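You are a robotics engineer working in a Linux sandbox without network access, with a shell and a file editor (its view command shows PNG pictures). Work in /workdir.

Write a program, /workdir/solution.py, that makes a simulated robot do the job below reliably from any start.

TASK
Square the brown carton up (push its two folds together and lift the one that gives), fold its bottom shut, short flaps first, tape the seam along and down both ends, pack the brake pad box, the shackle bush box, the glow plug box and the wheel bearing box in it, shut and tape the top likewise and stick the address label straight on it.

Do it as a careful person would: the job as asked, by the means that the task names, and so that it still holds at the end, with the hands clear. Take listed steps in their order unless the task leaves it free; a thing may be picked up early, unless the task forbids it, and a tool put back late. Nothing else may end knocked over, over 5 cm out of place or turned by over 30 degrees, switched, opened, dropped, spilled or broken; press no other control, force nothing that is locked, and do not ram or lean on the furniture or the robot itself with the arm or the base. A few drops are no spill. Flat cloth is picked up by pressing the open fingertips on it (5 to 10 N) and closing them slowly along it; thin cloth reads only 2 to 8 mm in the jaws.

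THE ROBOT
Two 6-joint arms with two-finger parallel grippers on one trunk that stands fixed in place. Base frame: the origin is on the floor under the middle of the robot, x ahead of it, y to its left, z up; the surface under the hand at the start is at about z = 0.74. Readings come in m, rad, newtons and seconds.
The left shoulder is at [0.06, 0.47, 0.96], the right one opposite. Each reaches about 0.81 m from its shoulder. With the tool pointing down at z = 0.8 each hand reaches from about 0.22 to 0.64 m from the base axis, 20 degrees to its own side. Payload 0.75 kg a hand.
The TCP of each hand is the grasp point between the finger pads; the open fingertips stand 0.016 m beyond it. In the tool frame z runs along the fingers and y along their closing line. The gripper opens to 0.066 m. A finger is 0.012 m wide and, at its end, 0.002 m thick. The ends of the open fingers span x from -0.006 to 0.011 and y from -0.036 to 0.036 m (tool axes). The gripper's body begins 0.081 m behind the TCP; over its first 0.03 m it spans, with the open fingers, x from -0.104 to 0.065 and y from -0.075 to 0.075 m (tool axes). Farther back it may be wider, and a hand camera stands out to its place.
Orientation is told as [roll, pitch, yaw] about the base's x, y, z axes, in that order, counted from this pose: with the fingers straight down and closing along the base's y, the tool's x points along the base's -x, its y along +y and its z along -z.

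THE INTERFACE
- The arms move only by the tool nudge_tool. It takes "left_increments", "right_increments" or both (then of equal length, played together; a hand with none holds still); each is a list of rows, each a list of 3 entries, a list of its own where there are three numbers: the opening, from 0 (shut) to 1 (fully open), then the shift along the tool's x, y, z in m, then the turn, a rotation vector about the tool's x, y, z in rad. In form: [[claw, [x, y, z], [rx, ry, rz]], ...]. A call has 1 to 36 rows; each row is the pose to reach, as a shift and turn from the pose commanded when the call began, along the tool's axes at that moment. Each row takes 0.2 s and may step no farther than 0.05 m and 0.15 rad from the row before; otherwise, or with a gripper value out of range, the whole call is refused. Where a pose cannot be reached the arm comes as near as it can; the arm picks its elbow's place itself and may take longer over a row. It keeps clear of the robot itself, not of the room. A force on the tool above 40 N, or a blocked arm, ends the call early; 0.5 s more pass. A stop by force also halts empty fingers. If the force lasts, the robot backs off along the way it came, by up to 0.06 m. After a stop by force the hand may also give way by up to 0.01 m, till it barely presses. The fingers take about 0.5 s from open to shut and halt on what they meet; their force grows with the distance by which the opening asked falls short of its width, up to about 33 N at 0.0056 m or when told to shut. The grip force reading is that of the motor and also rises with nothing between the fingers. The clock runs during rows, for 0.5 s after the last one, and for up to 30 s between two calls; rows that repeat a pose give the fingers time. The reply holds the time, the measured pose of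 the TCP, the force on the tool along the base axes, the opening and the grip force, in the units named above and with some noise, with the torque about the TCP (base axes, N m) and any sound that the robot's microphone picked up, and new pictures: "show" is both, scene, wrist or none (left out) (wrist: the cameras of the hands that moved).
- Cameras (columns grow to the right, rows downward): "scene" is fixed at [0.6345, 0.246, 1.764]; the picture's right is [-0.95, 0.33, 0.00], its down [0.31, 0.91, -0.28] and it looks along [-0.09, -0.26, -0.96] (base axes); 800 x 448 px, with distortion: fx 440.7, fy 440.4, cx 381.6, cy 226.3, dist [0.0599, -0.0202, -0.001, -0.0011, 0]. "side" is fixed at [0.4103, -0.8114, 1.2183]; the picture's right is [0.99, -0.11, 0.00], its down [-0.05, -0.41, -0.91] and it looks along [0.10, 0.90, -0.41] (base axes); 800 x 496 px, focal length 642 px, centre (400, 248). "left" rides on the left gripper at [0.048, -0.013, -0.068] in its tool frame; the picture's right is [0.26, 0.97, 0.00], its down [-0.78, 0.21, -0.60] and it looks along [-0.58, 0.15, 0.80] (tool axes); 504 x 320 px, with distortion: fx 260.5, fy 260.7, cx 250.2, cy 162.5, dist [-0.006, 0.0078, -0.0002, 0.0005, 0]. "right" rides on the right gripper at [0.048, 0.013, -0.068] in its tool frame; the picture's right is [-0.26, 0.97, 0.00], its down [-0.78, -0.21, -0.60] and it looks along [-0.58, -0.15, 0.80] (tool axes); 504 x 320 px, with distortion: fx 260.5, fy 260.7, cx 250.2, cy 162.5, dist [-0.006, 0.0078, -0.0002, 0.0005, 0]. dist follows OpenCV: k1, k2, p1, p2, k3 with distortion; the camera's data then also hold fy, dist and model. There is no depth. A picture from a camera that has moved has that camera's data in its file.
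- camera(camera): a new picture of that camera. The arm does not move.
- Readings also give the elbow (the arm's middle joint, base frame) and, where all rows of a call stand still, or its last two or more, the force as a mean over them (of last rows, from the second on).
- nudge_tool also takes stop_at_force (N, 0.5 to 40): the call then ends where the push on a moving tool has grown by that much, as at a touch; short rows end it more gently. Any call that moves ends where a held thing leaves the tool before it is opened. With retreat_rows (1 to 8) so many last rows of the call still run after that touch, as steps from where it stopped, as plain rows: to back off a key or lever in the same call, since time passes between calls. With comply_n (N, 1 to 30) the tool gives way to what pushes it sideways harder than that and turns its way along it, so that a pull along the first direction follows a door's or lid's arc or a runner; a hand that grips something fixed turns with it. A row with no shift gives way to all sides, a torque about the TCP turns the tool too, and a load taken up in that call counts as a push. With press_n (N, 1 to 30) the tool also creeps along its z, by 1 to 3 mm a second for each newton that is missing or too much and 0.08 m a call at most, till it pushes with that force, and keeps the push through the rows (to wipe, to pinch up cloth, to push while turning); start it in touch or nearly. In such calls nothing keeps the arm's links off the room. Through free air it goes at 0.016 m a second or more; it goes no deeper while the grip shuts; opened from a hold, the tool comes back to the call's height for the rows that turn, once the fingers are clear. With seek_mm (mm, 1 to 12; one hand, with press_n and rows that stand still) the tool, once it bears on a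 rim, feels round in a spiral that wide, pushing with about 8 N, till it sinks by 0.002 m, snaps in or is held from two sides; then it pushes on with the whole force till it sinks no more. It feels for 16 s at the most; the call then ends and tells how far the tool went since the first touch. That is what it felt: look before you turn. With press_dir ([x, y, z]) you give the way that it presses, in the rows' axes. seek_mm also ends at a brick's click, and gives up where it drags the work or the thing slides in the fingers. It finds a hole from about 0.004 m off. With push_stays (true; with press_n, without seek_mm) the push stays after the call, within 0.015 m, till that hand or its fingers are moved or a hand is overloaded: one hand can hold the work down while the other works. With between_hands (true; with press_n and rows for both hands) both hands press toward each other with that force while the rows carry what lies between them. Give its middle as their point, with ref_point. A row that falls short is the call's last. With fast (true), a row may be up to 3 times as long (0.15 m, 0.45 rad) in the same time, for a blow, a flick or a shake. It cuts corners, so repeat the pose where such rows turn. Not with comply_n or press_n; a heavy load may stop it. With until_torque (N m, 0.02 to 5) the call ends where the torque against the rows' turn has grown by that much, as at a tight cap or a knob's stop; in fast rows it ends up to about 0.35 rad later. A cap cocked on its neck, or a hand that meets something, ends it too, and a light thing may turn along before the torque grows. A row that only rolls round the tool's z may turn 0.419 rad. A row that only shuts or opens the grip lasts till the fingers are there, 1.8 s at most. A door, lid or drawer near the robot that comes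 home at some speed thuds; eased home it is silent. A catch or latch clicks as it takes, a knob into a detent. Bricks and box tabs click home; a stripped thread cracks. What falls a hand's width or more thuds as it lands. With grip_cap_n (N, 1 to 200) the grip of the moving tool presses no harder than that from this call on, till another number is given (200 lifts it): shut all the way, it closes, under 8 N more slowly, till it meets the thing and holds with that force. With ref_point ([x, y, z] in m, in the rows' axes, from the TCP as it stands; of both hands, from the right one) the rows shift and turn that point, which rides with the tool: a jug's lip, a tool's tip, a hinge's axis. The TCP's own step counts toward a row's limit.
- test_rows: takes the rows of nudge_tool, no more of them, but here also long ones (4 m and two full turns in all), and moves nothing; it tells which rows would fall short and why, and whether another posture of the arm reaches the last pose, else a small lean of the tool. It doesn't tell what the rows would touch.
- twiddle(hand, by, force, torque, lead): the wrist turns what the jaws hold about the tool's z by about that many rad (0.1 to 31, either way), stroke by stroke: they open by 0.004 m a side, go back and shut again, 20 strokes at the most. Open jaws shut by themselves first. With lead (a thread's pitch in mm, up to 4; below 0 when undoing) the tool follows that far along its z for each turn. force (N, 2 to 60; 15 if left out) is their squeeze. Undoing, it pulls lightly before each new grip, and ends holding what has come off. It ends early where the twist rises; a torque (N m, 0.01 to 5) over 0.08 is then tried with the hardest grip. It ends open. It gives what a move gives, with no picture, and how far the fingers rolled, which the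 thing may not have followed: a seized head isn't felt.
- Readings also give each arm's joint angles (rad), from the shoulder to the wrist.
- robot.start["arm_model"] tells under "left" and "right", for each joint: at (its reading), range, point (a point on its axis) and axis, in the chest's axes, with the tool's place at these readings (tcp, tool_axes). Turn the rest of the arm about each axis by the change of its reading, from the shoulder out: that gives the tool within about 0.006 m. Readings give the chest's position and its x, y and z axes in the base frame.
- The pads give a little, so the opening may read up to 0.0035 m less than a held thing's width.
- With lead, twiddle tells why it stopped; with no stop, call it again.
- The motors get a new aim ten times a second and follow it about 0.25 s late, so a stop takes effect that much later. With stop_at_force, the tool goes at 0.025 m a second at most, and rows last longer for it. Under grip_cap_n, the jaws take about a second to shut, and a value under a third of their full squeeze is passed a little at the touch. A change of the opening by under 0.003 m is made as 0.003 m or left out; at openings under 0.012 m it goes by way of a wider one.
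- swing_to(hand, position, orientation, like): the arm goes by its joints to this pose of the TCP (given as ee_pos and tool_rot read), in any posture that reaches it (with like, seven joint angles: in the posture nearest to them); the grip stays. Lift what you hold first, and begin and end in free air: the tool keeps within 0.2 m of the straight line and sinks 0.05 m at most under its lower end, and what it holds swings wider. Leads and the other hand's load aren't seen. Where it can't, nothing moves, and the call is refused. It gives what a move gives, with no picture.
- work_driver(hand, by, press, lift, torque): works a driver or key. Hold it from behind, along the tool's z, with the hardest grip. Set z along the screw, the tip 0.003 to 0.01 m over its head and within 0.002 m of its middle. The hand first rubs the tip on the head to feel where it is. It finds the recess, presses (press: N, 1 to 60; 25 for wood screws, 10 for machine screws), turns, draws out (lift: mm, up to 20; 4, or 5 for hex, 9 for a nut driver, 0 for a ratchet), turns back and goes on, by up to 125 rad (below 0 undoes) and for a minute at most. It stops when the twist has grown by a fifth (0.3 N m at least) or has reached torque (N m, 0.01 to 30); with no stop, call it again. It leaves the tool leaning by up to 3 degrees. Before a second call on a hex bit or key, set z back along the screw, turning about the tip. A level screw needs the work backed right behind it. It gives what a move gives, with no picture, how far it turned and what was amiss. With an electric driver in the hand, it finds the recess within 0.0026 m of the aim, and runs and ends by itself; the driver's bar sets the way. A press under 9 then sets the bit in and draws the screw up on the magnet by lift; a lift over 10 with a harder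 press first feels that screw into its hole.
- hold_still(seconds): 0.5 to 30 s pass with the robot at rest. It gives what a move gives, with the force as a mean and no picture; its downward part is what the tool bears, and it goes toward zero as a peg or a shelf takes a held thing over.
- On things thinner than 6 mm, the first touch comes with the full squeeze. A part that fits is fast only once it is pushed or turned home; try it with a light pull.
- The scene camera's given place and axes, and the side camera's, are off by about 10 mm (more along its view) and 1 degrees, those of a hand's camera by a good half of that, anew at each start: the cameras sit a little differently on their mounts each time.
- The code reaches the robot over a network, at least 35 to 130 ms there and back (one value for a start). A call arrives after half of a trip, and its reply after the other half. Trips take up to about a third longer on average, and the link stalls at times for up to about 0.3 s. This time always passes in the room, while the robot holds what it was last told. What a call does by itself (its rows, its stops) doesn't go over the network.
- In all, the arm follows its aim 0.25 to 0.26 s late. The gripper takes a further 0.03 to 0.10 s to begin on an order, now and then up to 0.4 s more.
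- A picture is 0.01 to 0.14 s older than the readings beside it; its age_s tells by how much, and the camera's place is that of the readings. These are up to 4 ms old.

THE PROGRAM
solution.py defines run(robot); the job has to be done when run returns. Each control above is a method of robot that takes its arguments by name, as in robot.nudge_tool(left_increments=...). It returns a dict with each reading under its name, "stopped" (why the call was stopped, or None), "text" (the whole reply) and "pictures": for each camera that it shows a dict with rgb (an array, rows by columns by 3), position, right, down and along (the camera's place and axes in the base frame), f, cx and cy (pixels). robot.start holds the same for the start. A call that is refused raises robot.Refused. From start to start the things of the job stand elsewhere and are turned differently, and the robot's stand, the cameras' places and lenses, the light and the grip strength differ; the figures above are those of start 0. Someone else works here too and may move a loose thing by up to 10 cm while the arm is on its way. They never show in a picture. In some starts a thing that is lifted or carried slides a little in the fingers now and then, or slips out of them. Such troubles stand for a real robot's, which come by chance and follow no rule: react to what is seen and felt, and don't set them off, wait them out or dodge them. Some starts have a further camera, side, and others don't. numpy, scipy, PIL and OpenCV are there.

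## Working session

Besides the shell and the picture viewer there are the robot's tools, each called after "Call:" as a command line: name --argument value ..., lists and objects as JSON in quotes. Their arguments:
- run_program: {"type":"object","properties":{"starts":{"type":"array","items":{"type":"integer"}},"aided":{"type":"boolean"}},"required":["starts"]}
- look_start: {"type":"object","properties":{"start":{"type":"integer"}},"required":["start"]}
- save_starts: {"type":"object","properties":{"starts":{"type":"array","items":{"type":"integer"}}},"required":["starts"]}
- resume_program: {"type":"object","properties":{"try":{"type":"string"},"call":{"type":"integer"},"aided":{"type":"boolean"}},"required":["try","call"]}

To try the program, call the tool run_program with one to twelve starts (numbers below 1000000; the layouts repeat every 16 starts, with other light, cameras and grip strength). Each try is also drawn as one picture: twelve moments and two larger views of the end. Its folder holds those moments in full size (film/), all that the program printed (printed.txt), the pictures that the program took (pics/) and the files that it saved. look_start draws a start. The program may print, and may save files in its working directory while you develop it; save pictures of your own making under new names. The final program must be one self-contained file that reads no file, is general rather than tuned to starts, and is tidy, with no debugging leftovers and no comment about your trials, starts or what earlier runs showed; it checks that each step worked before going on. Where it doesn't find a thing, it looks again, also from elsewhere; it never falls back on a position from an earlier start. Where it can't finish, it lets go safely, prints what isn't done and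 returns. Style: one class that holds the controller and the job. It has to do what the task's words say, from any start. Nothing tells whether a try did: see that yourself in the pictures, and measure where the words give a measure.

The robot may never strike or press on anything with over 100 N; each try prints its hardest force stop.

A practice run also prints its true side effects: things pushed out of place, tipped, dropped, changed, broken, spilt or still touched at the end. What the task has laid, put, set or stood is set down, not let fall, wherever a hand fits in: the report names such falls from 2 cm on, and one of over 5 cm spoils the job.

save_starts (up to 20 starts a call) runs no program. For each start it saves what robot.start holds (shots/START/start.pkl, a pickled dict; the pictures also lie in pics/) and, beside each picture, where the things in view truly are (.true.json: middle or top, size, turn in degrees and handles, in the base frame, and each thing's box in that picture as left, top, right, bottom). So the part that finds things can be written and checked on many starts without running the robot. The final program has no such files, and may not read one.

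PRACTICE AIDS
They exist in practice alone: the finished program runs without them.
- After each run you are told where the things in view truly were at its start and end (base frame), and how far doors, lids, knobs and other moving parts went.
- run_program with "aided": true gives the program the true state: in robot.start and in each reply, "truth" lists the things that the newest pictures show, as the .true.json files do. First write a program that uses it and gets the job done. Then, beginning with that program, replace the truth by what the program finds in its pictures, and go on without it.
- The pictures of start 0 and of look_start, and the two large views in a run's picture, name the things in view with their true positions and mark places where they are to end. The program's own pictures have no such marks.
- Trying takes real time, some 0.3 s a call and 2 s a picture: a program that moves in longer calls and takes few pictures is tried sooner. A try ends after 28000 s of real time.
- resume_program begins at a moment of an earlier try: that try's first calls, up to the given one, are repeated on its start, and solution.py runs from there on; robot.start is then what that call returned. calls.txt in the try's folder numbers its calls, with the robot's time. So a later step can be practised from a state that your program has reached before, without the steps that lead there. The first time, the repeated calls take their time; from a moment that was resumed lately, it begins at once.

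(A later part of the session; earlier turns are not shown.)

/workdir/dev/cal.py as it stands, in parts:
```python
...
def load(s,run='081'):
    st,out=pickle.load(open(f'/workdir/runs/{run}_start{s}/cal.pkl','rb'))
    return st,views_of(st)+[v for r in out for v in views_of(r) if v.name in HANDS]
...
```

```bash
cd /workdir; cat src/60_square.py src/62_flaps.py src/64_tape.py; cat dev/devjob.py; cat solution.py
```

```text
    # ---- Squaring up

    def open_flat(self, flat):
        """Pushes the two folds together, lifts the right one and bends the carton past square."""
        u = rot_z(flat.yaw) @ Y
        ends = {"left": flat.centre + 0.185 * u, "right": flat.centre - 0.185 * u}

        def nail(hand, point, lean, force=ZERO, u=u):
            return goal(point, tool(slant(SIDE[hand] * u, lean), -SIDE[hand] * u), 0, force, NAIL)

        leans = {"left": 10, "right": -4}
        beside = {h: ends[h] + 0.012 * SIDE[h] * u for h in HANDS}
        ways = {h: [nail(h, beside[h] + 0.12 * Z, leans[h]), nail(h, beside[h] + 0.02 * Z, leans[h])] for h in HANDS}
        self.begin(ways)
        self.move(ways)
        self.move({h: [nail(h, beside[h], leans[h], -5 * Z)] for h in HANDS}, step=0.012, hold=1)
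        self.move({h: [nail(h, at_height(ends[h], self.where(h, NAIL)[2]), leans[h], -6 * SIDE[h] * u - down * Z)]
                   for h, down in (("left", 6), ("right", 2))}, step=0.01, hold=1)
        left, right = self.where("left", NAIL), self.where("right", NAIL)
        pivot = right + 0.15 * u
        span = (left - pivot) @ u
        target = self.tube_place() - 0.11 * Y

        def both(shear, push, left_lean, right_lean, rock=0, moved=0, clear=0):
            along = rot_z(flat.yaw * (1 - moved)) @ Y
            foot = pivot + moved * (at_height(target, pivot[2]) - pivot)
            a = at_height(foot, left[2]) + span * slant(along, 90 - rock)
            b = foot + 0.15 * slant(-along, 90 - shear + rock) - 0.006 * Z - clear * along
            press = np.interp(shear, [50, 70], [6, 0]) * (push > 0)
            return (nail("left", a, left_lean, push * unit(b - a) - press * Z, along),
                    nail("right", b, right_lean, push * unit(a - b), along))

        def do(*stages, step=0.012):
            self.move(dict(zip(HANDS, zip(*[both(*stage) for stage in stages]))), step=step, hold=1)
            self.peek()

        do((12, 10, 10, -4), (12, 21, 10, -4))
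        do((12, 21, 10, -2), (12, 21, 10, 0))
        do((12, 21, 10, 2), (12, 21, 10, 4), (12, 15, 10, -2))
        do((22, 8, 10, -3), (30, 5, 10, -3), (40, 3, 12, -3), (50, 2, 15, -3), (58, 2, 20, -3))
        do((70, 2, 22, -2, 6, 0.1), (85, 2, 26, 0, 18, 0.3), (100, 2, 32, 2, 30, 0.6),
           (115, 2, 38, 5, 40, 0.85), (138, 2, 44, 12, 50, 1))
        self.call("hold_still", seconds=8)
        do((120, 1, 38, 6, 38, 1), (110, 1, 30, 2, 22, 1), (105, 1, 26, 0, 8, 1), (102, 0, 24, 0, 0, 1))
        do((102, 0, 24, 0, 0, 1, 0.055), step=0.008)
        self.move({"left": [shifted(self.aim["left"], 0.015 * Y), shifted(self.aim["left"], 0.04 * Y + 0.20 * Z)],
                   "right": [self.aim["right"], shifted(self.aim["right"], 0.10 * Z - 0.02 * Y)]})

    def tube_place(self):
        return np.array([0.46, -0.13, TABLE])

    def stand_up(self, tube):
        """Takes the lying carton by its upper bottom flap and stands it on its top flaps."""
        def held(tip, grip=0, lift=0.012, depth=0.008):
            share = min(tip / 85, 1)
            A = rot_z(tube.yaw * (1 - share)) @ rot_y(rad(tip))
            middle = at_height(tube.centre + share * (SPOT - tube.centre),
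                               TABLE + lift + (HEIGHT / 2 + FLAP) * np.sin(rad(tip)) + SHORT / 2 * np.cos(rad(tip)))
            R = tool(slant(-X, 82), -Y)
            point = middle + A @ (np.array([-0.10, 0, 0.0755]) - depth * R[:, 2]) + 0.012 * share * X
            return within_reach("right", goal(point, A @ R, grip))

        front = held(0, 1, 0, 0.063)
        reach = [shifted(front, 0.06 * Z), shifted(front, -0.012 * Z), held(0, 1, 0)]
        carry = [held(tip) for tip in (15, 30, 45, 60, 75)] + [held(90, lift=0.008), held(90, lift=-0.002)]
        self.begin({"right": reach + carry})
        self.go("right", *reach, step=0.02)
        self.grip("right", 0)
        self.peek()
        self.go("right", *carry, step=0.02, turn=0.08, hold=1)
        self.let_go("right", 0.5, 0.05 * Z)

    def let_go(self, hand, opening, away):
        self.grip(hand, opening, hold=2)
        self.go(hand, within_reach(hand, shifted(self.aim[hand], away)))

    def peek(self):
        pass

    # ---- Flaps

    def fold_pair(self, carton, half, height, start, end, push):
        """Folds the flaps on the left and on the right inward together, each with a shut hand."""
        axes = rot_z(wrap(carton.yaw, np.pi / 2))

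        def both(angle, gap=0.0, force=push, radius=0.055):
            poses = []
            for h in HANDS:
                out = SIDE[h] * axes[:, 1]
                R, normal = tool(slant(out, 47), -out), slant(out, 90 - angle)
                point = at_height(carton.centre, height) + half * out + radius * slant(-out, angle)
                poses.append(goal(point + normal * (0.002 + gap + TIP[0] * abs(normal @ R[:, 0])), R, 0,
                                  -force * normal, TIP))
            return poses

        before = [both(0, 0.06, 0, 0.11), both(0, 0.02, 0)]
        fold = [both(angle) for angle in np.linspace(start, end, 6)]
        self.begin(dict(zip(HANDS, zip(*before, *fold))))
        self.move(dict(zip(HANDS, zip(*before))))
        self.move(dict(zip(HANDS, zip(*fold))), step=0.012, hold=1)
        self.peek()
        self.move(dict(zip(HANDS, zip(both(75, 0, 2), both(55, 0, 1), both(45, 0.04, 0)))), step=0.02)

    def crease(self, hand, hinge, out, camera, lean):
        """Squeezes a half folded flap against the inside of its wall, so that it stays down."""
        def astride(inward, height, grip, lean=0):
            R = tool(slant(out, lean) + 0.3 * camera, camera)
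            return within_reach(hand, goal(hinge - inward * out + height * Z - 0.018 * camera, R, grip, by=TIP))

        down = [astride(0.008, 0.10, 1, lean), astride(0.012, 0.02, 1, lean / 2), astride(0.012, -0.032, 1)]
        self.begin({hand: down})
        self.go(hand, *down, step=0.015)
        for grip in (0.6, 0.3, 0.2):
            with suppress(RuntimeError):  # the yielding flap is taken for a thing that slips out
                self.go(hand, astride(0.033 * grip - 0.003, -0.032, grip), step=0.005, hold=1)
        self.peek()
        self.go(hand, astride(0.025, -0.032, 0.9), astride(0.02, 0.02, 0.9, lean / 2), astride(0.01, 0.10, 0.9, lean))

    def turn_standing(self, carton, yaw, place):
        """Takes the upturned carton by a long flap, and turns and moves it."""
        first, last = (wrap(angle + np.pi / 4) - np.pi / 4 for angle in (carton.yaw, yaw))

        def held(share, lift=0.008, grip=0):
            along = rot_z(first + share * (last - first)) @ X
            middle = carton.centre + share * (place - carton.centre)
            return goal(at_height(middle, 0.974 + lift) + SHORT / 2 * np.cross(along, Z), tool(Z, -along), grip)

        reach = [within_reach("right", held(0, 0.06, 0.7)), held(0, 0, 0.7)]
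        carry = [held(share) for share in np.linspace(0, 1, 5)] + [held(1, -0.002)]
        self.begin({"right": reach + carry})
        self.go("right", *reach)
        self.grip("right", 0)
        self.go("right", *carry, step=0.02, turn=0.08, hold=1)
        self.let_go("right", 0.5, 0.05 * Z)

    # ---- Taping

    def hold_flaps(self, carton, top):
        """Presses both long flaps shut with the open left hand, from the near end."""
        axes = rot_z(carton.yaw)
        back = rot_z(min(carton.yaw, rad(-20))) @ -X
        R = tool(slant(back, 46), Z)

        def pressing(height, force):
            return goal(at_height(carton.centre, top + height) - 0.01 * axes[:, 0], R, 1, -force * Z, TIP)

        way = [within_reach("left", pressing(0.09, 0)), pressing(0.03, 4), pressing(0.002, 12)]
        self.begin({"left": way})
        self.go("left", *way, step=0.012, hold=1)

    def take_gun(self, gun):
        along = rot_z(gun.yaw) @ X
        grasp = goal(at_height(gun.centre, 0.769) + 0.041 * along, tool(slant(-along, 34), along), 0.75)
        way = [shifted(grasp, 0.08 * Z), grasp]
        self.begin({"right": way})
        self.go("right", *way, step=0.015, hold=1)
        self.grip("right", 0, hold=4)
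        self.load["right"] = SimpleNamespace(weight=4, point=np.array([0.11, 0.033, 0.157]), middle=np.array([0.035, -0.018, 0.045]))
        self.go("right", shifted(grasp, 0.12 * Z, 0), step=0.012, hold=1)
        return grasp

import sys,os,pickle,glob,traceback; sys.path.insert(0,'/workdir/dev')
from job import *
import job
NS=SimpleNamespace
np.set_printoptions(linewidth=200,suppress=True,precision=3)
def say(*a):
    with open('log.txt','a') as f: print(*a,file=f)
def carton_truth(T):
    """centre, axes (long, across, up the tube), shear and flap angles from the parts in view"""
    T={n.replace('brown carton ','').replace('brown carton','front wall'):t for n,t in T.items() if n.startswith('brown carton') and 'centre' in t}
    th=[t['now'] if n!='back wall' else 180-t['now'] for n,t in T.items() if n in('left wall','right wall','back wall')]; th=th[0] if th else 88.
    e=np.array([np.cos(rad(th)),np.sin(rad(th)),0]); n=np.array([-e[1],e[0],0])
    W={'front':(-0.0765*e,-Y),'back':(0.0765*e,Y),'left':(-0.1115*X,n),'right':(0.1115*X,-n)}; A=[];B=[];fl={}
    for k,t in T.items():
        w=k.split(); c,o=W[w[0]]
        if w[1]!='wall':
            s=1 if w[1]=='top' else -1; a=rad(t['now']); c=c+s*Z*((0.0505 if w[0] in('front','back') else 0.047)+0.0375*np.cos(a))-o*0.0375*np.sin(a); fl[w[0],w[1]]=t['now']
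        A.append(c); B.append(t['centre'])
    if len(A)<3: return None
    A=np.array(A); B=np.array(B); U,S,V=np.linalg.svd((B-B.mean(0)).T@(A-A.mean(0))); R=U@np.diag([1,1,-np.linalg.det(U@V)])@V
    c=B.mean(0)-R@A.mean(0)
    return NS(centre=c,R=R,shear=th,flaps={k:(R@W[k[0]][1],a) for k,a in fl.items()},res=np.abs(A@R.T+c-B).max(),n=len(A))
class Dev(CartonJob):
    def __init__(s,robot):
        s.calls=0; s.truth={}; s.known={t['name']:t for t in robot.start.get('truth',[])}; s.quiet=False; s.shots=0
        if 'pictures' not in robot.start or len(robot.start['pictures'])<3: robot.start=dict(robot.start,pictures={c:None for c in CAMERAS})
        super().__init__(robot)
    def call(s,name,**k):
        r=super().call(name,**k); s.calls+=1
        if name=='camera' and 'truth' in r: s.truth.update({t['name']:t for t in r['truth']}); s.known.update(s.truth)
        if name!='camera': s.truth={}
        n=[l for l in r['text'].split('\n') if not l.startswith(('left_','right_','chest','clock','left joints','right joints','stops so'))]
        s.notes=n if name!='camera' else []
        if r.get('stopped') or 'out of reach' in r['text']: say('!!',s.calls,r.get('stopped'),*n)
        return r
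    def play(s,commands,hold,**k):
        super().play(commands,hold,**k)
        if s.quiet: return
        o=f'{s.calls} t{s.reply["clock"]:.0f} {traceback.extract_stack()[[i for i,f in enumerate(traceback.extract_stack()) if f.name not in("play","move","go","grip","travel","begin","do")][-1]].name}'
        for h in commands:
            p,R=s.pose(h); o+=f' {h[0]}:{np.round(p,3).tolist()} e{np.round((p-s.aim[h].p)*1000).astype(int).tolist()} F{np.round(s.reply[h+"_ft_force"]).astype(int).tolist()} o{s.opening(h):.3f}'
        say(o.replace(', ',','),*[x[:90] for x in s.notes])
    def pic(s,*cams):
        V=s.look(*(cams or('side' if 'side' in s.cameras else 'scene',)))
        for v in V: cv2.imwrite(f'p{s.calls:03d}_{v.name}.jpg',v.rgb[:,:,::-1])
        s.angles(); return V
    def angles(s):
        c=carton_truth(s.truth)
        if c: say('     carton',c.centre,'long',c.R[:,0].round(2),'up',c.R[:,2].round(2),'shear',c.shear,' '.join(f'{k[0][0]}{k[1][0]}={a:.0f}' for k,(o,a) in sorted(c.flaps.items(),key=lambda x:x[0][::-1])),'res %.3f'%c.res)
        return c
    def record(s,kind,views,**k):
        pickle.dump(dict(kind=kind,views=views,truth=dict(s.truth),known=dict(s.known),errors=s.errors,**k),open(f'rec{s.calls:03d}_{kind}.pkl','wb'))
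    def calibrate(s):
        s.quiet=True; V=super().calibrate(); s.quiet=False; s.record('survey',V); say('calibrated',*[np.degrees(s.errors[h][:6]).round(1) for h in HANDS]); return V
    def save(s):
        pickle.dump({k:v for k,v in s.__dict__.items() if k not in('robot','reply')},open(f'state{s.calls}.pkl','wb')); say('SAVED',s.calls)
    def restore(s,run,n):
        s.__dict__.update(pickle.load(open(glob.glob(f'/workdir/runs/{run}*/state{n}.pkl')[0],'rb')))
    def peek(s): s.pic()
    def see(s,kind):
        V=s.look(); c=s.angles(); s.record(kind,V)
        for v in V:
            if v.name in s.showcams: cv2.imwrite(f'p{s.calls:03d}_{v.name}.jpg',v.rgb[:,:,::-1])
        if kind=='flat':
            t=s.known['brown carton']; a=rad(t['yaw']+90); return NS(centre=at_height(t['centre'],TABLE)-0.075*rot_z(a)@Y,yaw=a)
        e=c.R[:,0]; a=np.arctan2(e[1],e[0])
        if kind=='tube':
            u=rot_z(wrap(a-np.pi/2))@Y; return NS(centre=at_height(c.centre-0.0765*np.cos(rad(c.shear))*u,TABLE),yaw=wrap(a-np.pi/2),shear=c.shear)
        return NS(centre=at_height(c.centre,TABLE),yaw=wrap(a),shear=c.shear)
    showcams=('scene',)
    def gun_true(s):
        t=s.truth.get('red tape gun')
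        if not t: return
        c=np.array(t['centre']); hp=np.array(t['handles'][0]); d=unit(c-hp); p,R=s.pose('right'); best=None
        for a in np.arange(-60,60,0.25):
            gy=-unit(R[:,1]-d*(R[:,1]@d)); gz=spin(d*rad(a))@np.cross(d,gy); e=abs(np.degrees(np.arccos(gz[2]))-t['tilt'])+0.15*abs(a)
            if best is None or e<best[0]: best=(e,gz)
        gz=best[1]; gx=spin(-gz*np.arctan2(0.018,0.093))@d; gy=np.cross(gz,gx); ro=hp+0.235*gx-0.033*gy; g=R.T@gx
        say('     roller',ro,'gz',gz.round(2),'lean %.0f'%np.degrees(np.arctan2(np.hypot(*gx[:2])*np.sign(gx[0]),-gx[2])),'in tool',R.T@(ro-p),'d %.1f'%np.degrees(np.arctan2(g[2],g[0])),'gx.y %.3f'%g[1],'hp',R.T@(hp-p)); return R.T@(hp-p),R.T@np.column_stack([gx,gy,gz])
    def see_gun(s):
        t=s.known['red tape gun']; return NS(centre=np.array(t['handles'][0]),yaw=rad(t['yaw']))
import sys; sys.path.insert(0,'/workdir/dev')
from devjob import *
def run(robot):
    j=Dev(robot); j.restore('084',91); c=NS(centre=np.array([0.369,-0.132,TABLE]),yaw=np.pi/2)
    for h in HANDS:
        out=SIDE[h]*rot_z(wrap(c.yaw,np.pi/2))@Y; j.crease(h,at_height(c.centre,0.912)+LONG/2*out,out,SIDE[h]*np.cross(Z,out),20 if h=='left' else 10); j.park(h)
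    j.save(); c=j.see('inverted'); j.turn_standing(c,rad(-15),SPOT); j.park(); c=j.see('inverted'); j.save()
    j.fold_pair(c,SHORT/2,0.9165,0,90,6); j.park(); c=j.see('inverted'); j.save()
    j.hold_flaps(c,0.9185); j.pic('side','left'); j.save()
    j.grasp=j.take_gun(j.see_gun()); j.pic('side','right'); j.gun_true(); j.save()
```

```bash
cd /workdir; cat dev/steps.py | sed -n 90,255p; cat dev/dry.py dev/build.sh dev/show.sh dev/sub.py
```

```text
def flip90(b,c,yaw,goal,look,F=7):
    def at(h,c,az,half=0.077,F=F,yaw=0): return wall_pose(h,np.array(c),Rz(yaw)@Ry(rad(az if h=='right' else 0)),25,half,F,float(h=='right'),roll=-1)
    g=np.array([*goal,0.92]); W={}
    for h in HANDS:
        W[h]=[at(h,c+0.1*Z,-60,0.11,0,yaw),at(h,c,-60,0.11,0,yaw),at(h,c,-60,0.082,0,yaw),at(h,c,-60,yaw=yaw),
              at(h,c+0.02*Z,-60,yaw=yaw),at(h,g,-60),at(h,g,-15),at(h,g,30),at(h,[*goal,0.875],30),at(h,[*goal,0.862],30),at(h,[*goal,0.862],30,0.079,0),at(h,[*goal,0.866],30,0.11,0)]
        start_way(b,h,W[h])
    def do(i,j,**k): b.move({h:W[h][i:j] for h in HANDS},**k)
    do(1,3); do(3,4,step=0.005,hold=2); look(); do(4,6,step=0.015); look(); do(6,9,step=0.015,tstep=0.08); look(); do(9,12,step=0.008); look()
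def stand_way(c0,goal,shift=0,pitch=15):
    """tube lying on a long wall, middle c0, to standing with the seam along x"""
    def at(a,psi,k,depth=0.025,g=0,dz=0):
        A=Rz(rad(psi))@Ry(rad(a)); c=np.array([*(c0[:2]+(np.array(goal)-c0[:2])*k),0.74+0.1255*np.sin(rad(a))+0.0765*np.cos(rad(a))+dz])
        z=Ry(rad(pitch))@X; R=tool_axes(z,np.cross(Y,z)); hinge=np.array([-0.0505,shift*(1-k),0.0755])
        return (c+A@(hinge-(0.075-depth+0.008)*z),A@R,g)
    return at
def pinch(H,out,ang,r=0.058,g=0,x=-X,F=None,lean=0):
    """tool on a flap with hinge point H; ang>0 folds inward; r is the TCP's distance from the hinge"""
    d=Z*np.cos(rad(ang))-out*np.sin(rad(ang)); z=-d; x=unit(x-z*(x@z)); R=np.column_stack([x,np.cross(z,x),z])@Ry(rad(lean))
    return (H+r*d,R,g,F)
TC=np.array([0.00475,0,0.016])
def push(H,out,ang,R,r=0.055,gap=0,F=0,g=0):
    d=Z*np.cos(rad(ang))-out*np.sin(rad(ang)); n=out*np.cos(rad(ang))+Z*np.sin(rad(ang))
    return (H+r*d+n*(0.002+gap+0.00475*abs(n@R[:,0])+0.002*abs(n@R[:,1]))-R@TC,R,g,-F*n)
def back(w,d,g=None): return (w[0]-d*w[1][:,2],w[1],w[2] if g is None else g)
def leaning(side,fore,y=X):
    """tool whose body leans `side` degrees to +y and `fore` degrees to +x"""
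    return tool_axes(-unit([np.tan(rad(fore)),np.tan(rad(side)),1]),y)
def diamond3(b,u0,v0,look,top=133,wait=8,goal=(0.46,-0.23)):
    T=np.array([0.0095,0,0.016]); l0,r0=b.l0,b.r0
    def do(*w,step=0.012,**k): b.move({'left':[x[0] for x in w],'right':[x[1] for x in w]},step=step,hold=1,**k)
    B0=r0+0.15*u0; B0[2]=0.74; span=(l0-B0)@u0; B1=np.array([*goal,0.74]); a0=np.arctan2(u0[0],u0[1])
    def at(th,ps,tl,tr,F,k,out=0,dn=0):
        u=np.array([np.sin(a0*(1-k)),np.cos(a0*(1-k)),0]); v=np.cross(u,Z); B=B0+(B1-B0)*k
        t=rad(th-ps); ps=rad(ps)
        l=B+span*(u*np.cos(ps)+Z*np.sin(ps))+(l0[2]-0.74)*Z; r=B+0.15*(-u*np.cos(t)+Z*(np.sin(t)-0.045))-out*u
        RL=tilted(u,-tl,-v); RR=tilted(u,tr,v); d=unit(l-r)
        return (l-RL@T,RL,0,-F*d-dn*Z),(r-RR@T,RR,0,F*d)
    do(at(58,0,20,-3,2,0,dn=3),at(70,6,22,-2,2,0.1),at(85,18,24,0,2,0.3),at(100,30,27,2,2,0.6)); look()
    do(at(115,40,30,5,2,0.85),at(top,48,35,10,2,1)); look()
    b.call('hold_still',seconds=wait)
    do(at(120,38,30,6,1,1),at(110,22,26,2,1,1),at(105,8,24,0,1,1),at(102,0,24,0,0,1)); look()
    do(at(102,0,24,0,0,1,0.05),step=0.008); look()
    l,r=at(102,0,24,0,0,1,0.06)
    do(((l[0]+0.015*Y,*l[1:]),r),((l[0]+0.03*Y+0.12*Z,*l[1:]),(r[0]+0.08*Z,*r[1:])),step=0.03); look(); b.save()
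def stand(b,c0,goal,look):
    h='right'
    def at(a,k,depth=0.025,g=0,dz=0,pitch=0):
        A=Ry(rad(a)); c=np.array([*(c0[:2]+(np.array(goal)-c0[:2])*k),0.74+0.1255*np.sin(rad(a))+0.0765*np.cos(rad(a))+dz])
        z=Ry(rad(pitch))@X; R=tool_axes(z,np.cross(Y,z)); hinge=np.array([-0.0505,0,0.0755])
        return (c+A@(hinge-0.05*X-(0.008-depth+0.025)*z),A@R,g)
    up=lambda w,d:(w[0]+d*Z,*w[1:])
    pre=[up(at(0,0,-0.03,1,pitch=15),0.06),up(at(0,0,-0.03,1,pitch=15),-0.012),at(0,0,0.025,1,pitch=15)]
    way=[at(15,0.15,dz=0.012),at(30,0.35,dz=0.012),at(45,0.55,dz=0.012),at(60,0.75,dz=0.012),at(75,0.9,dz=0.012),at(90,1,dz=0.008),at(90,1,dz=-0.002)]
    start_way(b,h,pre+way)
    b.move({h:pre[1:]},step=0.02); b.move({h:[at(0,0,0.025,0,pitch=15)]},hold=3); look()
    b.move({h:way},step=0.02,tstep=0.08,hold=1); look()
    b.to(h,g=0.5,hold=2); b.to(h,b.aim[h][0]+0.045*Z); look(); b.save()
def cat(*ws): return {h:[w[h] for w in ws] for h in HANDS}
def centre(b):
    t=b.truth
    if 'back wall' in t: return (np.array(t['brown carton']['centre'])+t['back wall']['centre'])/2
    return (np.array(t['left wall']['centre'])+t['right wall']['centre'])/2
def fold_pair(b,c,half,look,stages,lean=47,F=4,r=0.055):
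    R={'left':leaning(lean,0,-X),'right':leaning(-lean,0,X)}; S={'left':Y,'right':-Y}
    def at(a,r=r,gap=0,F=F): return {h:push(c+half*S[h],S[h],a,R[h],r,gap,F) for h in HANDS}
    W=cat(at(0,0.11,0.06,0),at(0,r,0.02,0),at(0),at(50),at(90))
    for h in HANDS: b.to(h,g=0); start_way(b,h,W[h])
    b.move(cat(at(0,r,0.02,0))); b.save()
    for angs in stages:
        b.move(cat(*[at(a) for a in angs]),step=0.012,hold=1); look()
        if b.last['stopped']: break
    b.save(); return at
def quarter(b,c,goal,look):
    h='right'
    def at(k,dz=0,g=0):
        A=Rz(rad(-90*k)); cc=np.array([*(c[:2]+(np.array(goal)-c[:2])*k),0.916+dz])
        return pinch(cc+A@X*0.077,A@X,0,g=g,x=-A@Y)
    W=[at(0,0.05,0.7),at(0,0,0.7),at(0),at(0,0.008),at(0.33,0.008),at(0.66,0.008),at(1,0.008),at(1,-0.002)]
    b.to(h,g=0.7); start_way(b,h,W); b.move({h:W[1:2]}); b.move({h:W[2:3]},hold=3); b.move({h:W[3:]},step=0.02,tstep=0.08,hold=1)
    b.to(h,g=0.5,hold=2); b.to(h,b.aim[h][0]+0.045*Z); look(); b.save()
def quarter(b,c,goal,look):
    h='right'
    def at(k,dz=0,g=0):
        A=Rz(rad(90*k)); cc=np.array([*(c[:2]+(np.array(goal)-c[:2])*k),0.916+dz])
        return pinch(cc-A@X*0.077,-A@X,0,g=g,x=A@Y)
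    W=[at(0,0.05,0.7),at(0,0,0.7),at(0),at(0,0.008),at(0.33,0.008),at(0.66,0.008),at(1,0.008),at(1,-0.002)]
    b.say([np.round(x[2:5],2) for x in branches(h,W)])
    b.to(h,g=0.7); start_way(b,h,W); b.move({h:W[1:2]}); b.move({h:W[2:3]},hold=3); b.move({h:W[3:]},step=0.02,tstep=0.08,hold=1)
    b.to(h,g=0.5,hold=2); b.to(h,b.aim[h][0]+0.045*Z); look(); b.save()
def straddle(b,h,H,out,look,lean=15,tilt=-12,depth=0.032):
    def at(off,z,g,l=0):
        R=turn(np.cross(Z,out),rad(l))@Ry(rad(tilt))@DOWN
        return (H-off*out+z*Z-R@TC,R,g)
    W=[at(0.008,0.08,1,lean),at(0.012,0.02,1,lean/2),at(0.012,-depth,1)]
    b.to(h,g=1); start_way(b,h,W); b.move({h:W[1:]},step=0.015)
    b.move({h:[at(0.033*g-0.003,-depth,g) for g in (0.7,0.5,0.33)]},hold=2); look()
    b.move({h:[at(0.025,-depth,0.9),at(0.02,0.02,0.9,lean/2),at(0.01,0.08,0.9,lean)]}); look()
def straddle(b,h,H,out,look,lean=15,tilt=-12,depth=0.032,shut=0.1):
    def at(off,z,g,l=0):
        R=turn(np.cross(Z,out),rad(l))@Ry(rad(tilt))@DOWN
        return (H-off*out+z*Z-R@TC,R,g)
    W=[at(0.008,0.08,1,lean),at(0.012,0.02,1,lean/2),at(0.012,-depth,1)]
    b.to(h,g=1); start_way(b,h,W); b.move({h:W[1:]},step=0.015)
    for k in range(3):
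        r=b.move({h:[at(0.033*g-0.003,-depth,g) for g in (0.7,0.5,0.3,shut) if g==shut or g<b.last[h+'_opening']/0.066]},hold=2)
        if not r['stopped']: break
    look(); b.say(b.last[h+'_gripper_force'])
    b.move({h:[at(0.025,-depth,0.9),at(0.02,0.02,0.9,lean/2),at(0.01,0.08,0.9,lean)]}); look()
def gun_frame(d=32):
    d=rad(d); gx=-X*np.cos(d)+Z*np.sin(d); G=np.column_stack([gx,Y,np.cross(gx,Y)]); return G,G@[0.192,-0.033,0.013]
def gun_pose(p,lean,F=None,e=0,d=32,t=-X):
    G,ro=gun_frame(d); l=rad(lean); a=-Z*np.cos(l)-t*np.sin(l); bl=-t*np.cos(l)+Z*np.sin(l)
    R=turn(a,rad(0))@turn(bl,rad(e))@np.column_stack([a,bl,np.cross(a,bl)])@G.T
    return (np.array(p)-R@ro,R,0,F)
def gun_true(b):
    t=b.truth.get('red tape gun')
    if not t: return
    c=np.array(t['centre']); hp=np.array(t['handles'][0]); d=unit(c-hp); p,R=b.pose('right'); best=None
    for a in np.arange(-60,60,0.25):
        gy=-unit(R[:,1]-d*(R[:,1]@d)); gz=turn(d,rad(a))@np.cross(d,gy); e=abs(np.degrees(np.arccos(gz[2]))-t['tilt'])+0.15*abs(a)
        if best is None or e<best[0]: best=(e,gz)
    gz=best[1]; gx=turn(gz,-np.arctan2(0.018,0.093))@d; gy=np.cross(gz,gx); ro=hp+0.235*gx-0.033*gy
    b.say('    roller',np.round(ro,3),'gz',np.round(gz,2),'lean %.0f'%np.degrees(np.arctan2(gx[0],-gx[2])),'in tool',np.round(R.T@(ro-p),3),'gx',np.round(R.T@gx,2)); return ro
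def gun_frame(d=45):
    d=rad(d); gx=X*np.cos(d)+Z*np.sin(d); G=np.column_stack([gx,-Y,np.cross(gx,-Y)]); return G,G@[0.192,-0.033,0.0]
def gun_back(b,p,look):
    R=Ry(rad(-34))@Rz(np.pi)@DOWN
    b.move({'right':[gun_pose([0.30,-0.25,0.95],20,d=55),gun_pose([0.45,-0.33,0.90],12,d=55),(p+0.12*Z,R,0)]},step=0.025,tstep=0.09,hold=1); look()
    b.to('right',p+0.03*Z,step=0.012); b.weight['right']=0; b.to('right',p,step=0.008,hold=1); look()
    b.to('right',g=0.75,hold=3); b.to('right',p+0.12*Z); b.arm={}; look()
def flip(b,c,yaw,goal,look,F=7,way=1):
    def at(h,c,rho,tau,gap=0,F=F,yaw=0):
        s=1 if h=='left' else -1; A=Rz(yaw); n=s*A[:,1]; t=rad(tau); w=A@Ry(rad(rho))@Z
        z=-n*np.cos(t)-w*np.sin(t); x=w*np.cos(t)-n*np.sin(t); R=np.column_stack([x,np.cross(z,x),z])
        return (np.array(c)+n*(0.078+gap+0.00475*abs(np.sin(t)))-R@TC,R,float(h=='right'),-F*n)
    c0=np.array([*c[:2],0.853]); m=np.array([*goal,0.92]); e=np.array([*goal,0.808])
    K=[(c0+0.10*Z,180,-25,0.06,0,yaw),(c0,180,-15,0.03,0,yaw),(c0,180,-15,0.004,0,yaw),(c0,180,-15,0,F,yaw),(c0+0.02*Z,180,-15,0,F,yaw),(m,180,-5,0,F,0),(m,120,3,0,F,0),(m,60,8,0,F,0),(m,0,15,0,F,0),(e+0.02*Z,0,40,0,F,0),(e-0.003*Z,0,42,0,F,0),(e,0,42,0.003,0,0),(e+0.01*Z,0,42,0.03,0,0),(e+0.12*Z,0,42,0.05,0,0)]
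    W={'right':[at('right',k[0],way*k[1],*k[2:]) for k in K],'left':[at('left',k[0],0,50,*k[3:]) for k in K]}
    for h in HANDS: b.say([np.round(x[2:5],2) for x in branches(h,W[h])]); b.to(h,g=W[h][0][2]); start_way(b,h,W[h])
    def do(i,j,**k): b.move({h:W[h][i:j] for h in HANDS},**k)
    do(1,3); do(3,4,step=0.005,hold=2); look(); do(4,6,step=0.015); look(); do(6,7,tstep=0.1); look(); do(7,9,tstep=0.1); look(); do(9,11,step=0.012,hold=1); look(); do(11,14); look()

def carton(b):
    """middle and yaw (seam along x) from the truth"""
    t=b.truth; a=rad((t['brown carton']['yaw']+90)%180-90) if 'brown carton' in t else 0
    k=[n for n in t if n.endswith('inside') or 'inside' in n]
    return np.array(t[k[0]].get('top',t[k[0]].get('centre'))),a
def spread(b,c,yaw,look,lean=25,top=-105):
    A=Rz(yaw); S={'left':A@Y,'right':-A@Y}; R={'left':A@leaning(lean,0,-X),'right':A@leaning(-lean,0,X)}
    for h in HANDS:
        if R[h][:,0]@S[h]>0: R[h]=R[h]@Rz(np.pi)
    def at(h,a,F=0,r=0.057):
        d=Z*np.cos(rad(a))-S[h]*np.sin(rad(a)); n=S[h]*np.cos(rad(a))+Z*np.sin(rad(a))
        return (np.array([*c[:2],0.845])+0.0765*S[h]+r*d-0.004*n-R[h]@TC,R[h],0,F*n)
    W={h:[at(h,12,0,0.10),at(h,25),at(h,0,2),at(h,-25,4),at(h,-50,5),at(h,-75,5),at(h,-90,5),at(h,top,5),at(h,-80),at(h,-55),at(h,-35),at(h,-25,0,0.11)] for h in HANDS}
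    for h in HANDS: b.to(h,g=0); start_way(b,h,W[h])
    def do(i,j,**k): b.move({h:W[h][i:j] for h in HANDS},**k)
    do(1,2); look(); do(2,5,step=0.012); look(); do(5,8,step=0.012,hold=3); look(); do(8,12,step=0.02); look()
def drag(b,c,yaw,goal,look,z=0.81):
    s=np.sign(goal[1]-c[1])
    def at(c,yaw,z,gap=0,F=0):
        A=Rz(yaw); n=s*A@Y; R=tool_axes(-Z,np.cross(-Z,n)); R=turn(np.cross(Z,n),rad(-8))@R
        return (np.array([*c[:2],z])+n*(0.071-gap)-R@[0.0095,0,0.016],R,1,F*n)
    W=[at(c,yaw,0.95,0.03),at(c,yaw,z,0.015),at(c,yaw,z),at(goal,0,z,0,0.5),at(goal,0,z,0.02),at(goal,0,0.95,0.03)]
    b.to('right',g=1); start_way(b,'right',W); b.move({'right':W[1:2]}); b.move({'right':W[2:4]},step=0.012,hold=1); look(); b.move({'right':W[4:]}); look()
import sys,os,runpy,pickle,glob; sys.path.insert(0,'/workdir/dev')
import devjob
from devjob import *
class Fake:
    class Refused(Exception): pass
    def __init__(s):
        s.start=pickle.load(open('/workdir/runs/081_start12/cal.pkl','rb'))[0]; s.t=0
        s.q={h:np.delete(s.start[h+'_joint angles'],2) for h in HANDS}; s.p={h:forward(h,s.q[h]) for h in HANDS}; s.g={h:1 for h in HANDS}
    def reply(s):
        r={'clock':s.t,'stopped':None,'text':'','pictures':s.start['pictures']}
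        for h in HANDS: r.update({h+'_ee_pos':s.p[h][0],h+'_tool_rot':Rotation.from_matrix(s.p[h][1]@DOWN).as_euler('xyz'),h+'_ft_force':[0,0,0],h+'_opening':0.066*s.g[h],h+'_gripper_force':0,h+'_joint angles':np.insert(s.q[h],2,0)})
        return r
    def put(s,h,p,R,tag):
        q=nearest_posture(h,p,R,s.q[h]); s.p[h]=(p,R)
        if q is None: print('  REACH',tag,h,np.round(p,3)); return
        if ease(q)<0.03 or (tag!='swing' and np.abs(q-s.q[h]).max()>0.6): print('  LIMIT/JUMP',tag,h,np.round(p,3),np.round(q,2))
        s.q[h]=q
    def nudge_tool(s,**k):
        for h in HANDS:
            p0,R0=s.p[h]
            for g,d,r in k.get(h+'_increments',[]): s.g[h]=g; s.put(h,p0+R0@d,R0@spin(r),'row')
        s.t+=0.5+0.2*max(len(k.get(h+'_increments',[])) for h in HANDS); return s.reply()
    def swing_to(s,hand,position,orientation,like=None):
        s.q[hand]=np.delete(like,2); s.put(hand,np.array(position),Rotation.from_euler('xyz',orientation).as_matrix()@DOWN,'swing'); s.t+=1.5; return s.reply()
    def hold_still(s,seconds): s.t+=seconds; return s.reply()
    def camera(s,camera): return s.reply()
f=Fake(); L=Dev.restore
def restore(s,run,n):
    L(s,run,n); f.p={h:(w.p,w.R) for h,w in s.command.items()}; f.q=dict(s.posture); s.reply=f.reply()
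Dev.restore=restore; Dev.pic=lambda s,*c:[]; Dev.save=lambda s:None; Dev.record=lambda s,*a,**k:None; Dev.calibrate=lambda s:s.park()
n=[0]
def see(s,kind):
    if kind=='inverted': n[0]+=1
    if kind=='flat': return NS(centre=np.array([0.455,-0.1,TABLE]),yaw=0.)
    if kind=='tube': return NS(centre=np.array([0.46,-0.13,TABLE]),yaw=0.,shear=88)
    return NS(centre=SPOT.copy(),yaw=np.pi/2 if kind=='inverted' and n[0]<3 and 'stand_up' in open('/workdir/solution.py').read() else 0.,shear=88)
Dev.see=see; Dev.dry=True
devjob.say=lambda *a: print(*a) if len(sys.argv)>1 else None
os.makedirs('/tmp/dry',exist_ok=True); os.chdir('/tmp/dry')
runpy.run_path('/workdir/solution.py')['run'](f); print('dry ok',round(f.t))
#!/bin/bash
cat /workdir/src/[0-9]*.py > /workdir/dev/job.py
#!/bin/bash
# show.sh [cols width]: log and montage of the last run
D=$(ls -d /workdir/runs/* | tail -1); awk '!(/UNREACH/ && p){print} {p=/UNREACH/}' $D/log.txt | cut -c1-${W:-200} | grep -v "${V:-^XXX}"; rm -f /workdir/v/m.png; python3 /workdir/dev/mont.py /workdir/v/m.png ${1:-3} ${2:-520} $D/p[0-9]*.jpg
def sub(f,a,b):
    f=f if '/' in f or f=='solution.py' else __import__('glob').glob(f'/workdir/src/{f}*')[0]
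    s=open(f).read(); assert s.count(a)==1,(a,s.count(a)); open(f,'w').write(s.replace(a,b))
def between(f,a,b,new):
    f=f if '/' in f else __import__('glob').glob(f'/workdir/src/{f}*')[0]
    s=open(f).read(); i=s.index(a); j=s.index(b,i+1) if b else len(s); open(f,'w').write(s[:i]+new+s[j:])
```

```bash
cd /workdir; tail -30 runs/085_start12/log.txt; ls runs/085_start12; cat dev/mont.py dev/crop.py
```

```text
SAVED 107
     carton [ 0.37  -0.135  0.866] long [ 0.07 -1.   -0.  ] up [ 0.  0. -1.] shear 87.4 fb=-1 lb=88 rb=94 res 0.001
113 t206 turn_standing r:[0.294,-0.138,1.041] e[0,2,7] F[-2,-4,-1] o0.046
114 t208 turn_standing r:[0.295,-0.137,0.98] e[1,3,6] F[2,-1,2] o0.046
115 t209 turn_standing r:[0.294,-0.137,0.979] e[1,3,5] F[0,0,4] o0.002
116 t214 turn_standing r:[0.367,-0.208,0.981] e[2,1,9] F[1,1,4] o0.002
117 t215 let_go r:[0.367,-0.209,0.979] e[2,0,7] F[-1,0,1] o0.033
118 t216 let_go r:[0.365,-0.209,1.029] e[0,0,7] F[-1,1,-2] o0.033
119 t222 park l:[0.362,0.176,1.085] e[-3,1,5] F[0,1,0] o0.066 r:[0.363,-0.444,1.085] e[-2,1,5] F[4,1,1] o0.066
     carton [ 0.389 -0.136  0.866] long [ 0.97 -0.25  0.  ] up [ 0. -0. -1.] shear 87.4 bb=-1 fb=-1 lb=88 rb=92 res 0.001
SAVED 123
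125 t230 fold_pair l:[0.43,0.013,1.037] e[1,-3,3] F[-7,5,-1] o0.000 r:[0.35,-0.287,1.04] e[1,0,6] F[5,0,1] o0.000
126 t231 fold_pair l:[0.418,-0.023,0.977] e[-1,0,-2] F[-5,5,0] o0.000 r:[0.361,-0.246,0.985] e[2,3,6] F[1,-2,3] o0.000
127 t234 fold_pair l:[0.398,-0.106,0.932] e[-1,-6,2] F[1,-1,10] o0.000 r:[0.383,-0.172,0.934] e[3,-1,5] F[1,-1,7] o0.000
     carton [ 0.386 -0.142  0.866] long [ 0.97 -0.23  0.  ] up [ 0. -0. -1.] shear 87.4 bb=90 fb=88 lb=90 rb=90 bt=1 ft=2 res 0.001
129 t236 fold_pair l:[0.411,-0.059,0.994] e[0,-4,1] F[8,-9,0] o0.000 r:[0.369,-0.216,0.998] e[1,-1,5] F[4,2,-1] o0.000
131 t244 park l:[0.363,0.175,1.08] e[-2,0,0] F[5,-6,2] o0.066 r:[0.365,-0.444,1.085] e[0,1,5] F[0,1,-3] o0.066
     carton [ 0.387 -0.139  0.867] long [ 0.97 -0.23 -0.  ] up [-0. -0. -1.] shear 87.4 bb=46 fb=44 lb=89 rb=89 res 0.001
SAVED 135
136 t250 hold_flaps l:[0.364,-0.134,1.019] e[1,-2,3] F[-3,8,0] o0.066
137 t253 hold_flaps l:[0.366,-0.136,0.932] e[2,-4,4] F[-1,4,17] o0.066
     carton [ 0.387 -0.14   0.866] long [ 0.97 -0.23 -0.  ] up [ 0.  0. -1.] shear 87.4 bb=90 fb=90 lb=90 rb=90 ft=2 lt=0 res 0.001
SAVED 139
141 t257 take_gun r:[0.404,-0.401,0.846] e[-2,-1,-3] F[1,0,0] o0.050
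142 t259 take_gun r:[0.405,-0.399,0.768] e[-2,1,-1] F[-3,0,3] o0.050
143 t261 take_gun r:[0.406,-0.399,0.768] e[-1,2,-1] F[-2,1,4] o0.022
144 t264 take_gun r:[0.405,-0.398,0.888] e[-2,2,-1] F[2,0,-8] o0.022
     carton [ 0.387 -0.14   0.866] long [ 0.97 -0.23 -0.  ] up [-0.  0. -1.] shear 87.4 bb=90 fb=90 lb=90 rb=90 ft=1 res 0.001
     roller [ 0.603 -0.424  0.873] gz [0.09 0.   1.  ] lean 85 in tool [0.155 0.034 0.123] d 38.7 gx.y 0.000 hp [-0.029  0.001 -0.025]
SAVED 146
calls.txt
film
film.png
log.txt
p097_side.jpg
p105_side.jpg
p111_scene.jpg
p123_scene.jpg
p128_side.jpg
p135_scene.jpg
p139_left.jpg
p139_side.jpg
p146_right.jpg
p146_side.jpg
pics
printed.txt
rec111_inverted.pkl
rec123_inverted.pkl
rec135_inverted.pkl
solution.py
state107.pkl
state123.pkl
state135.pkl
state139.pkl
state146.pkl
import sys,cv2,numpy as np,os
out,cols,sc=sys.argv[1],int(sys.argv[2]),float(sys.argv[3]); ims=[]
W=int(sc) if sc>10 else None
for f in sys.argv[4:]:
    im=cv2.imread(f); k=W/im.shape[1] if W else sc
    im=cv2.resize(im,None,fx=k,fy=k,interpolation=cv2.INTER_AREA if k<1 else cv2.INTER_CUBIC)
    cv2.putText(im,os.path.basename(f)[:-4],(3,14),0,0.5,(0,255,255),1); ims.append(im)
h=max(i.shape[0] for i in ims); w=max(i.shape[1] for i in ims); rows=-(-len(ims)//cols)
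M=np.zeros((rows*h,min(cols,len(ims))*w,3),np.uint8)
for k,i in enumerate(ims): M[k//cols*h:k//cols*h+i.shape[0],k%cols*w:k%cols*w+i.shape[1]]=i
cv2.imwrite(out,M)
import sys,cv2,numpy as np
# crop.py size file:x:y:halfwidth ...
S=int(sys.argv[1]); ims=[]
for a in sys.argv[2:]:
    f,x,y,r=a.split(':'); x,y,r=int(x),int(y),int(r); im=cv2.imread(__import__("glob").glob(f)[0])
    c=cv2.getRectSubPix(im,(2*r,2*r),(x,y)); c=cv2.resize(c,(S,S),interpolation=cv2.INTER_CUBIC); ims.append((255*(c/255.)**0.7).astype(np.uint8))
n=max(1,1600//S); ims+= [ims[0]*0]*(-len(ims)%n if len(ims)>n else 0)
cv2.imwrite('/workdir/v/m.png',np.vstack([np.hstack(ims[i:i+n]) for i in range(0,len(ims),n)]))
```

View /workdir/v/m.png

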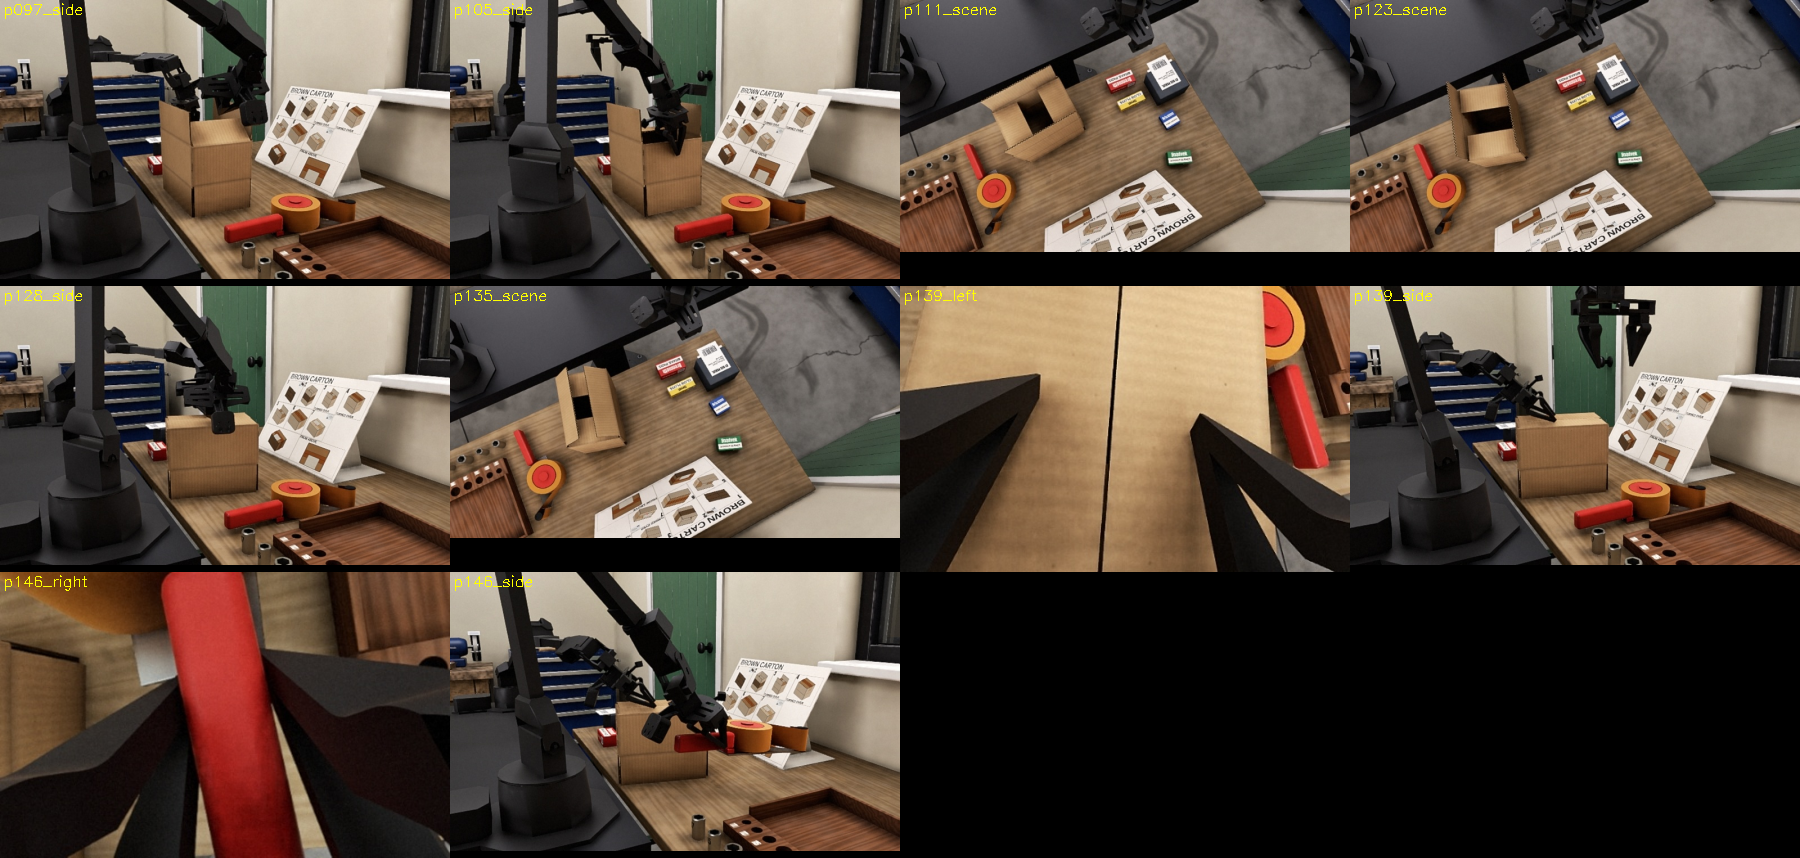

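```bash
cd /workdir; grep -l "snap" runs/*/log.txt; grep -l gun_pose runs/*/solution.py | tail -12; for r in $(grep -l "snap" runs/*/log.txt | tail -2); do d=$(dirname $r); echo == $d; cat $d/solution.py | cut -c1-260; done
```

```text
runs/078_start12/log.txt
runs/069_start12/solution.py
runs/070_start12/solution.py
runs/071_start12/solution.py
runs/072_start12/solution.py
runs/073_start12/solution.py
runs/074_start12/solution.py
runs/075_start12/solution.py
runs/076_start12/solution.py
runs/077_start12/solution.py
runs/078_start12/solution.py
== runs/078_start12
import sys; sys.path.insert(0,'/workdir/dev')
from steps import *
def run(robot):
    b=Arm(robot); b.load('076',143); off=np.array([-0.012,0.02,0.028])*[0,1,1]
    def look(*c): b.pic(*(c or ('side',))); r=gun_true(b); return r
    P=lambda x,z,l,F=0*Z:gun_pose(off+[x,-0.108-(x-0.41)*0.035,z],l,F,d=55)
    def do(*w,step=0.008,**k): b.move({'right':list(w)},step=step,tstep=0.06,hold=1,**k)
    do(P(0.29,0.92,45,-3*Z-3*X),P(0.28,0.93,50,-3*X)); look('side')
    do(P(0.28,0.91,54,-2*Z)); look('side')
    do(P(0.286,0.90,56,4*X-2*Z)); look('side'); b.save()
    do(P(0.286,0.86,56,5*X-4*Z)); look('side'); b.save()
    do(P(0.286,0.86,44,5*X-4*Z)); look('side')
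    do(P(0.286,0.86,36,5*X-4*Z)); look('side')
    do(P(0.286,0.86,28,5*X-4*Z)); look('side'); b.save()
    do(P(0.25,0.86,28,0*Z),P(0.24,0.92,28,0*Z)); look('scene','side'); b.save()
```

```bash
cd /workdir; python3 dev/crop.py 800 'runs/085_start12/p146_side.jpg:440:300:130' 'shots/12/pics/000_scene.png:170:320:90'; python3 - <<'E'
import json
t=json.load(open('/workdir/shots/12/pics/000_scene.true.json'))
for x in (t if isinstance(t,list) else t.get('things',t)): print(x)
E
```

```text
{'name': 'brown carton', 'centre': [0.455, -0.025, 0.742], 'size': [0.22, 0.101, 0.004], 'yaw': -90.0, 'tilt': 0, 'foot_top_z': [0.74, 0.743]}
{'name': 'brake pad box', 'centre': [0.33, 0.177, 0.759], 'size': [0.1, 0.052, 0.038], 'yaw': -94.0, 'tilt': 0, 'foot_top_z': [0.74, 0.778], 'box': [365, 122, 419, 167]}
{'name': 'brown carton inside', 'top': [0.41, -0.025, 0.818], 'size': [0.208, 0.138], 'yaw': -90.0}
{'name': 'shackle bush box', 'centre': [0.678, 0.224, 0.76], 'size': [0.08, 0.044, 0.04], 'yaw': 68.0, 'tilt': 0, 'foot_top_z': [0.74, 0.78], 'box': [472, 266, 520, 294]}
{'name': 'glow plug box', 'centre': [0.415, 0.177, 0.752], 'size': [0.1, 0.036, 0.024], 'yaw': -91.0, 'tilt': 0, 'foot_top_z': [0.74, 0.764], 'box': [386, 161, 436, 199]}
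{'name': 'wheel bearing box', 'centre': [0.542, 0.268, 0.751], 'size': [0.056, 0.056, 0.022], 'yaw': 94.0, 'tilt': 0, 'foot_top_z': [0.74, 0.762], 'box': [459, 193, 499, 232]}
{'name': 'address label', 'centre': [0.39, 0.317, 0.815], 'size': [0.076, 0.114, 0.0], 'yaw': -90.0, 'tilt': 0, 'foot_top_z': [0.814, 0.816], 'box': [438, 98, 500, 160]}
{'name': 'brown carton front bottom flap', 'centre': [0.366, -0.025, 0.742], 'handles': [[0.336, 0.011, 0.742]], 'moves': 'turns', 'axis': [0.0, 1.0, 0.0], 'pivot': [0.404, -0.025, 0.742], 'now': 0.0, 'shut_open': [90.0, 0.0], 'box': [287, 166, 352, 227]}
{'name': 'brown carton left bottom flap', 'centre': [0.37, 0.01, 0.748], 'handles': [[0.34, -0.014, 0.749]], 'moves': 'turns', 'axis': [0.0, -1.0, 0.03], 'pivot': [0.408, 0.01, 0.748], 'now': 0.0, 'shut_open': [90.0, 0.0], 'box': [291, 167, 369, 228]}
{'name': 'brown carton back bottom flap', 'centre': [0.366, -0.175, 0.751], 'handles': [[0.336, -0.211, 0.751]], 'moves': 'turns', 'axis': [0.0, -1.0, 0.0], 'pivot': [0.404, -0.175, 0.751], 'now': 0.0, 'shut_open': [90.0, 0.0], 'box': [189, 196, 302, 275]}
{'name': 'brown carton left wall', 'centre': [0.455, 0.01, 0.748], 'moves': 'turns', 'axis': [-1.0, 0.0, 0.0], 'pivot': [0.455, -0.065, 0.749], 'now': 2.0, 'shut_open': [90.0, 0.0], 'box': [305, 197, 391, 269]}
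{'name': 'brown carton back wall', 'centre': [0.455, -0.175, 0.751], 'moves': 'turns', 'axis': [-1.0, 0.0, 0.0], 'pivot': [0.455, -0.285, 0.749], 'now': 178.0, 'shut_open': [90.0, 0.0], 'box': [201, 226, 326, 323]}
{'name': 'brown carton right bottom flap', 'centre': [0.37, -0.21, 0.744], 'handles': [[0.34, -0.186, 0.744]], 'moves': 'turns', 'axis': [0.0, 1.0, -0.03], 'pivot': [0.408, -0.21, 0.744], 'now': -0.0, 'shut_open': [90.0, 0.0]}
{'name': 'brown carton right wall', 'centre': [0.455, -0.21, 0.744], 'moves': 'turns', 'axis': [-1.0, 0.0, 0.0], 'pivot': [0.455, -0.135, 0.743], 'now': 2.0, 'shut_open': [90.0, 0.0]}
{'name': 'brown carton left top flap', 'centre': [0.54, 0.01, 0.748], 'handles': [[0.57, 0.01, 0.748]], 'moves': 'turns', 'axis': [0.0, 1.0, -0.03], 'pivot': [0.502, 0.01, 0.748], 'now': 0.0, 'shut_open': [90.0, 0.0], 'box': [326, 237, 407, 302]}
{'name': 'brown carton front top flap', 'centre': [0.544, -0.025, 0.742], 'handles': [[0.574, -0.025, 0.742]], 'moves': 'turns', 'axis': [0.0, -1.0, 0.0], 'pivot': [0.506, -0.025, 0.742], 'now': 0.0, 'shut_open': [90.0, 0.0], 'box': [312, 270, 408, 321]}
```

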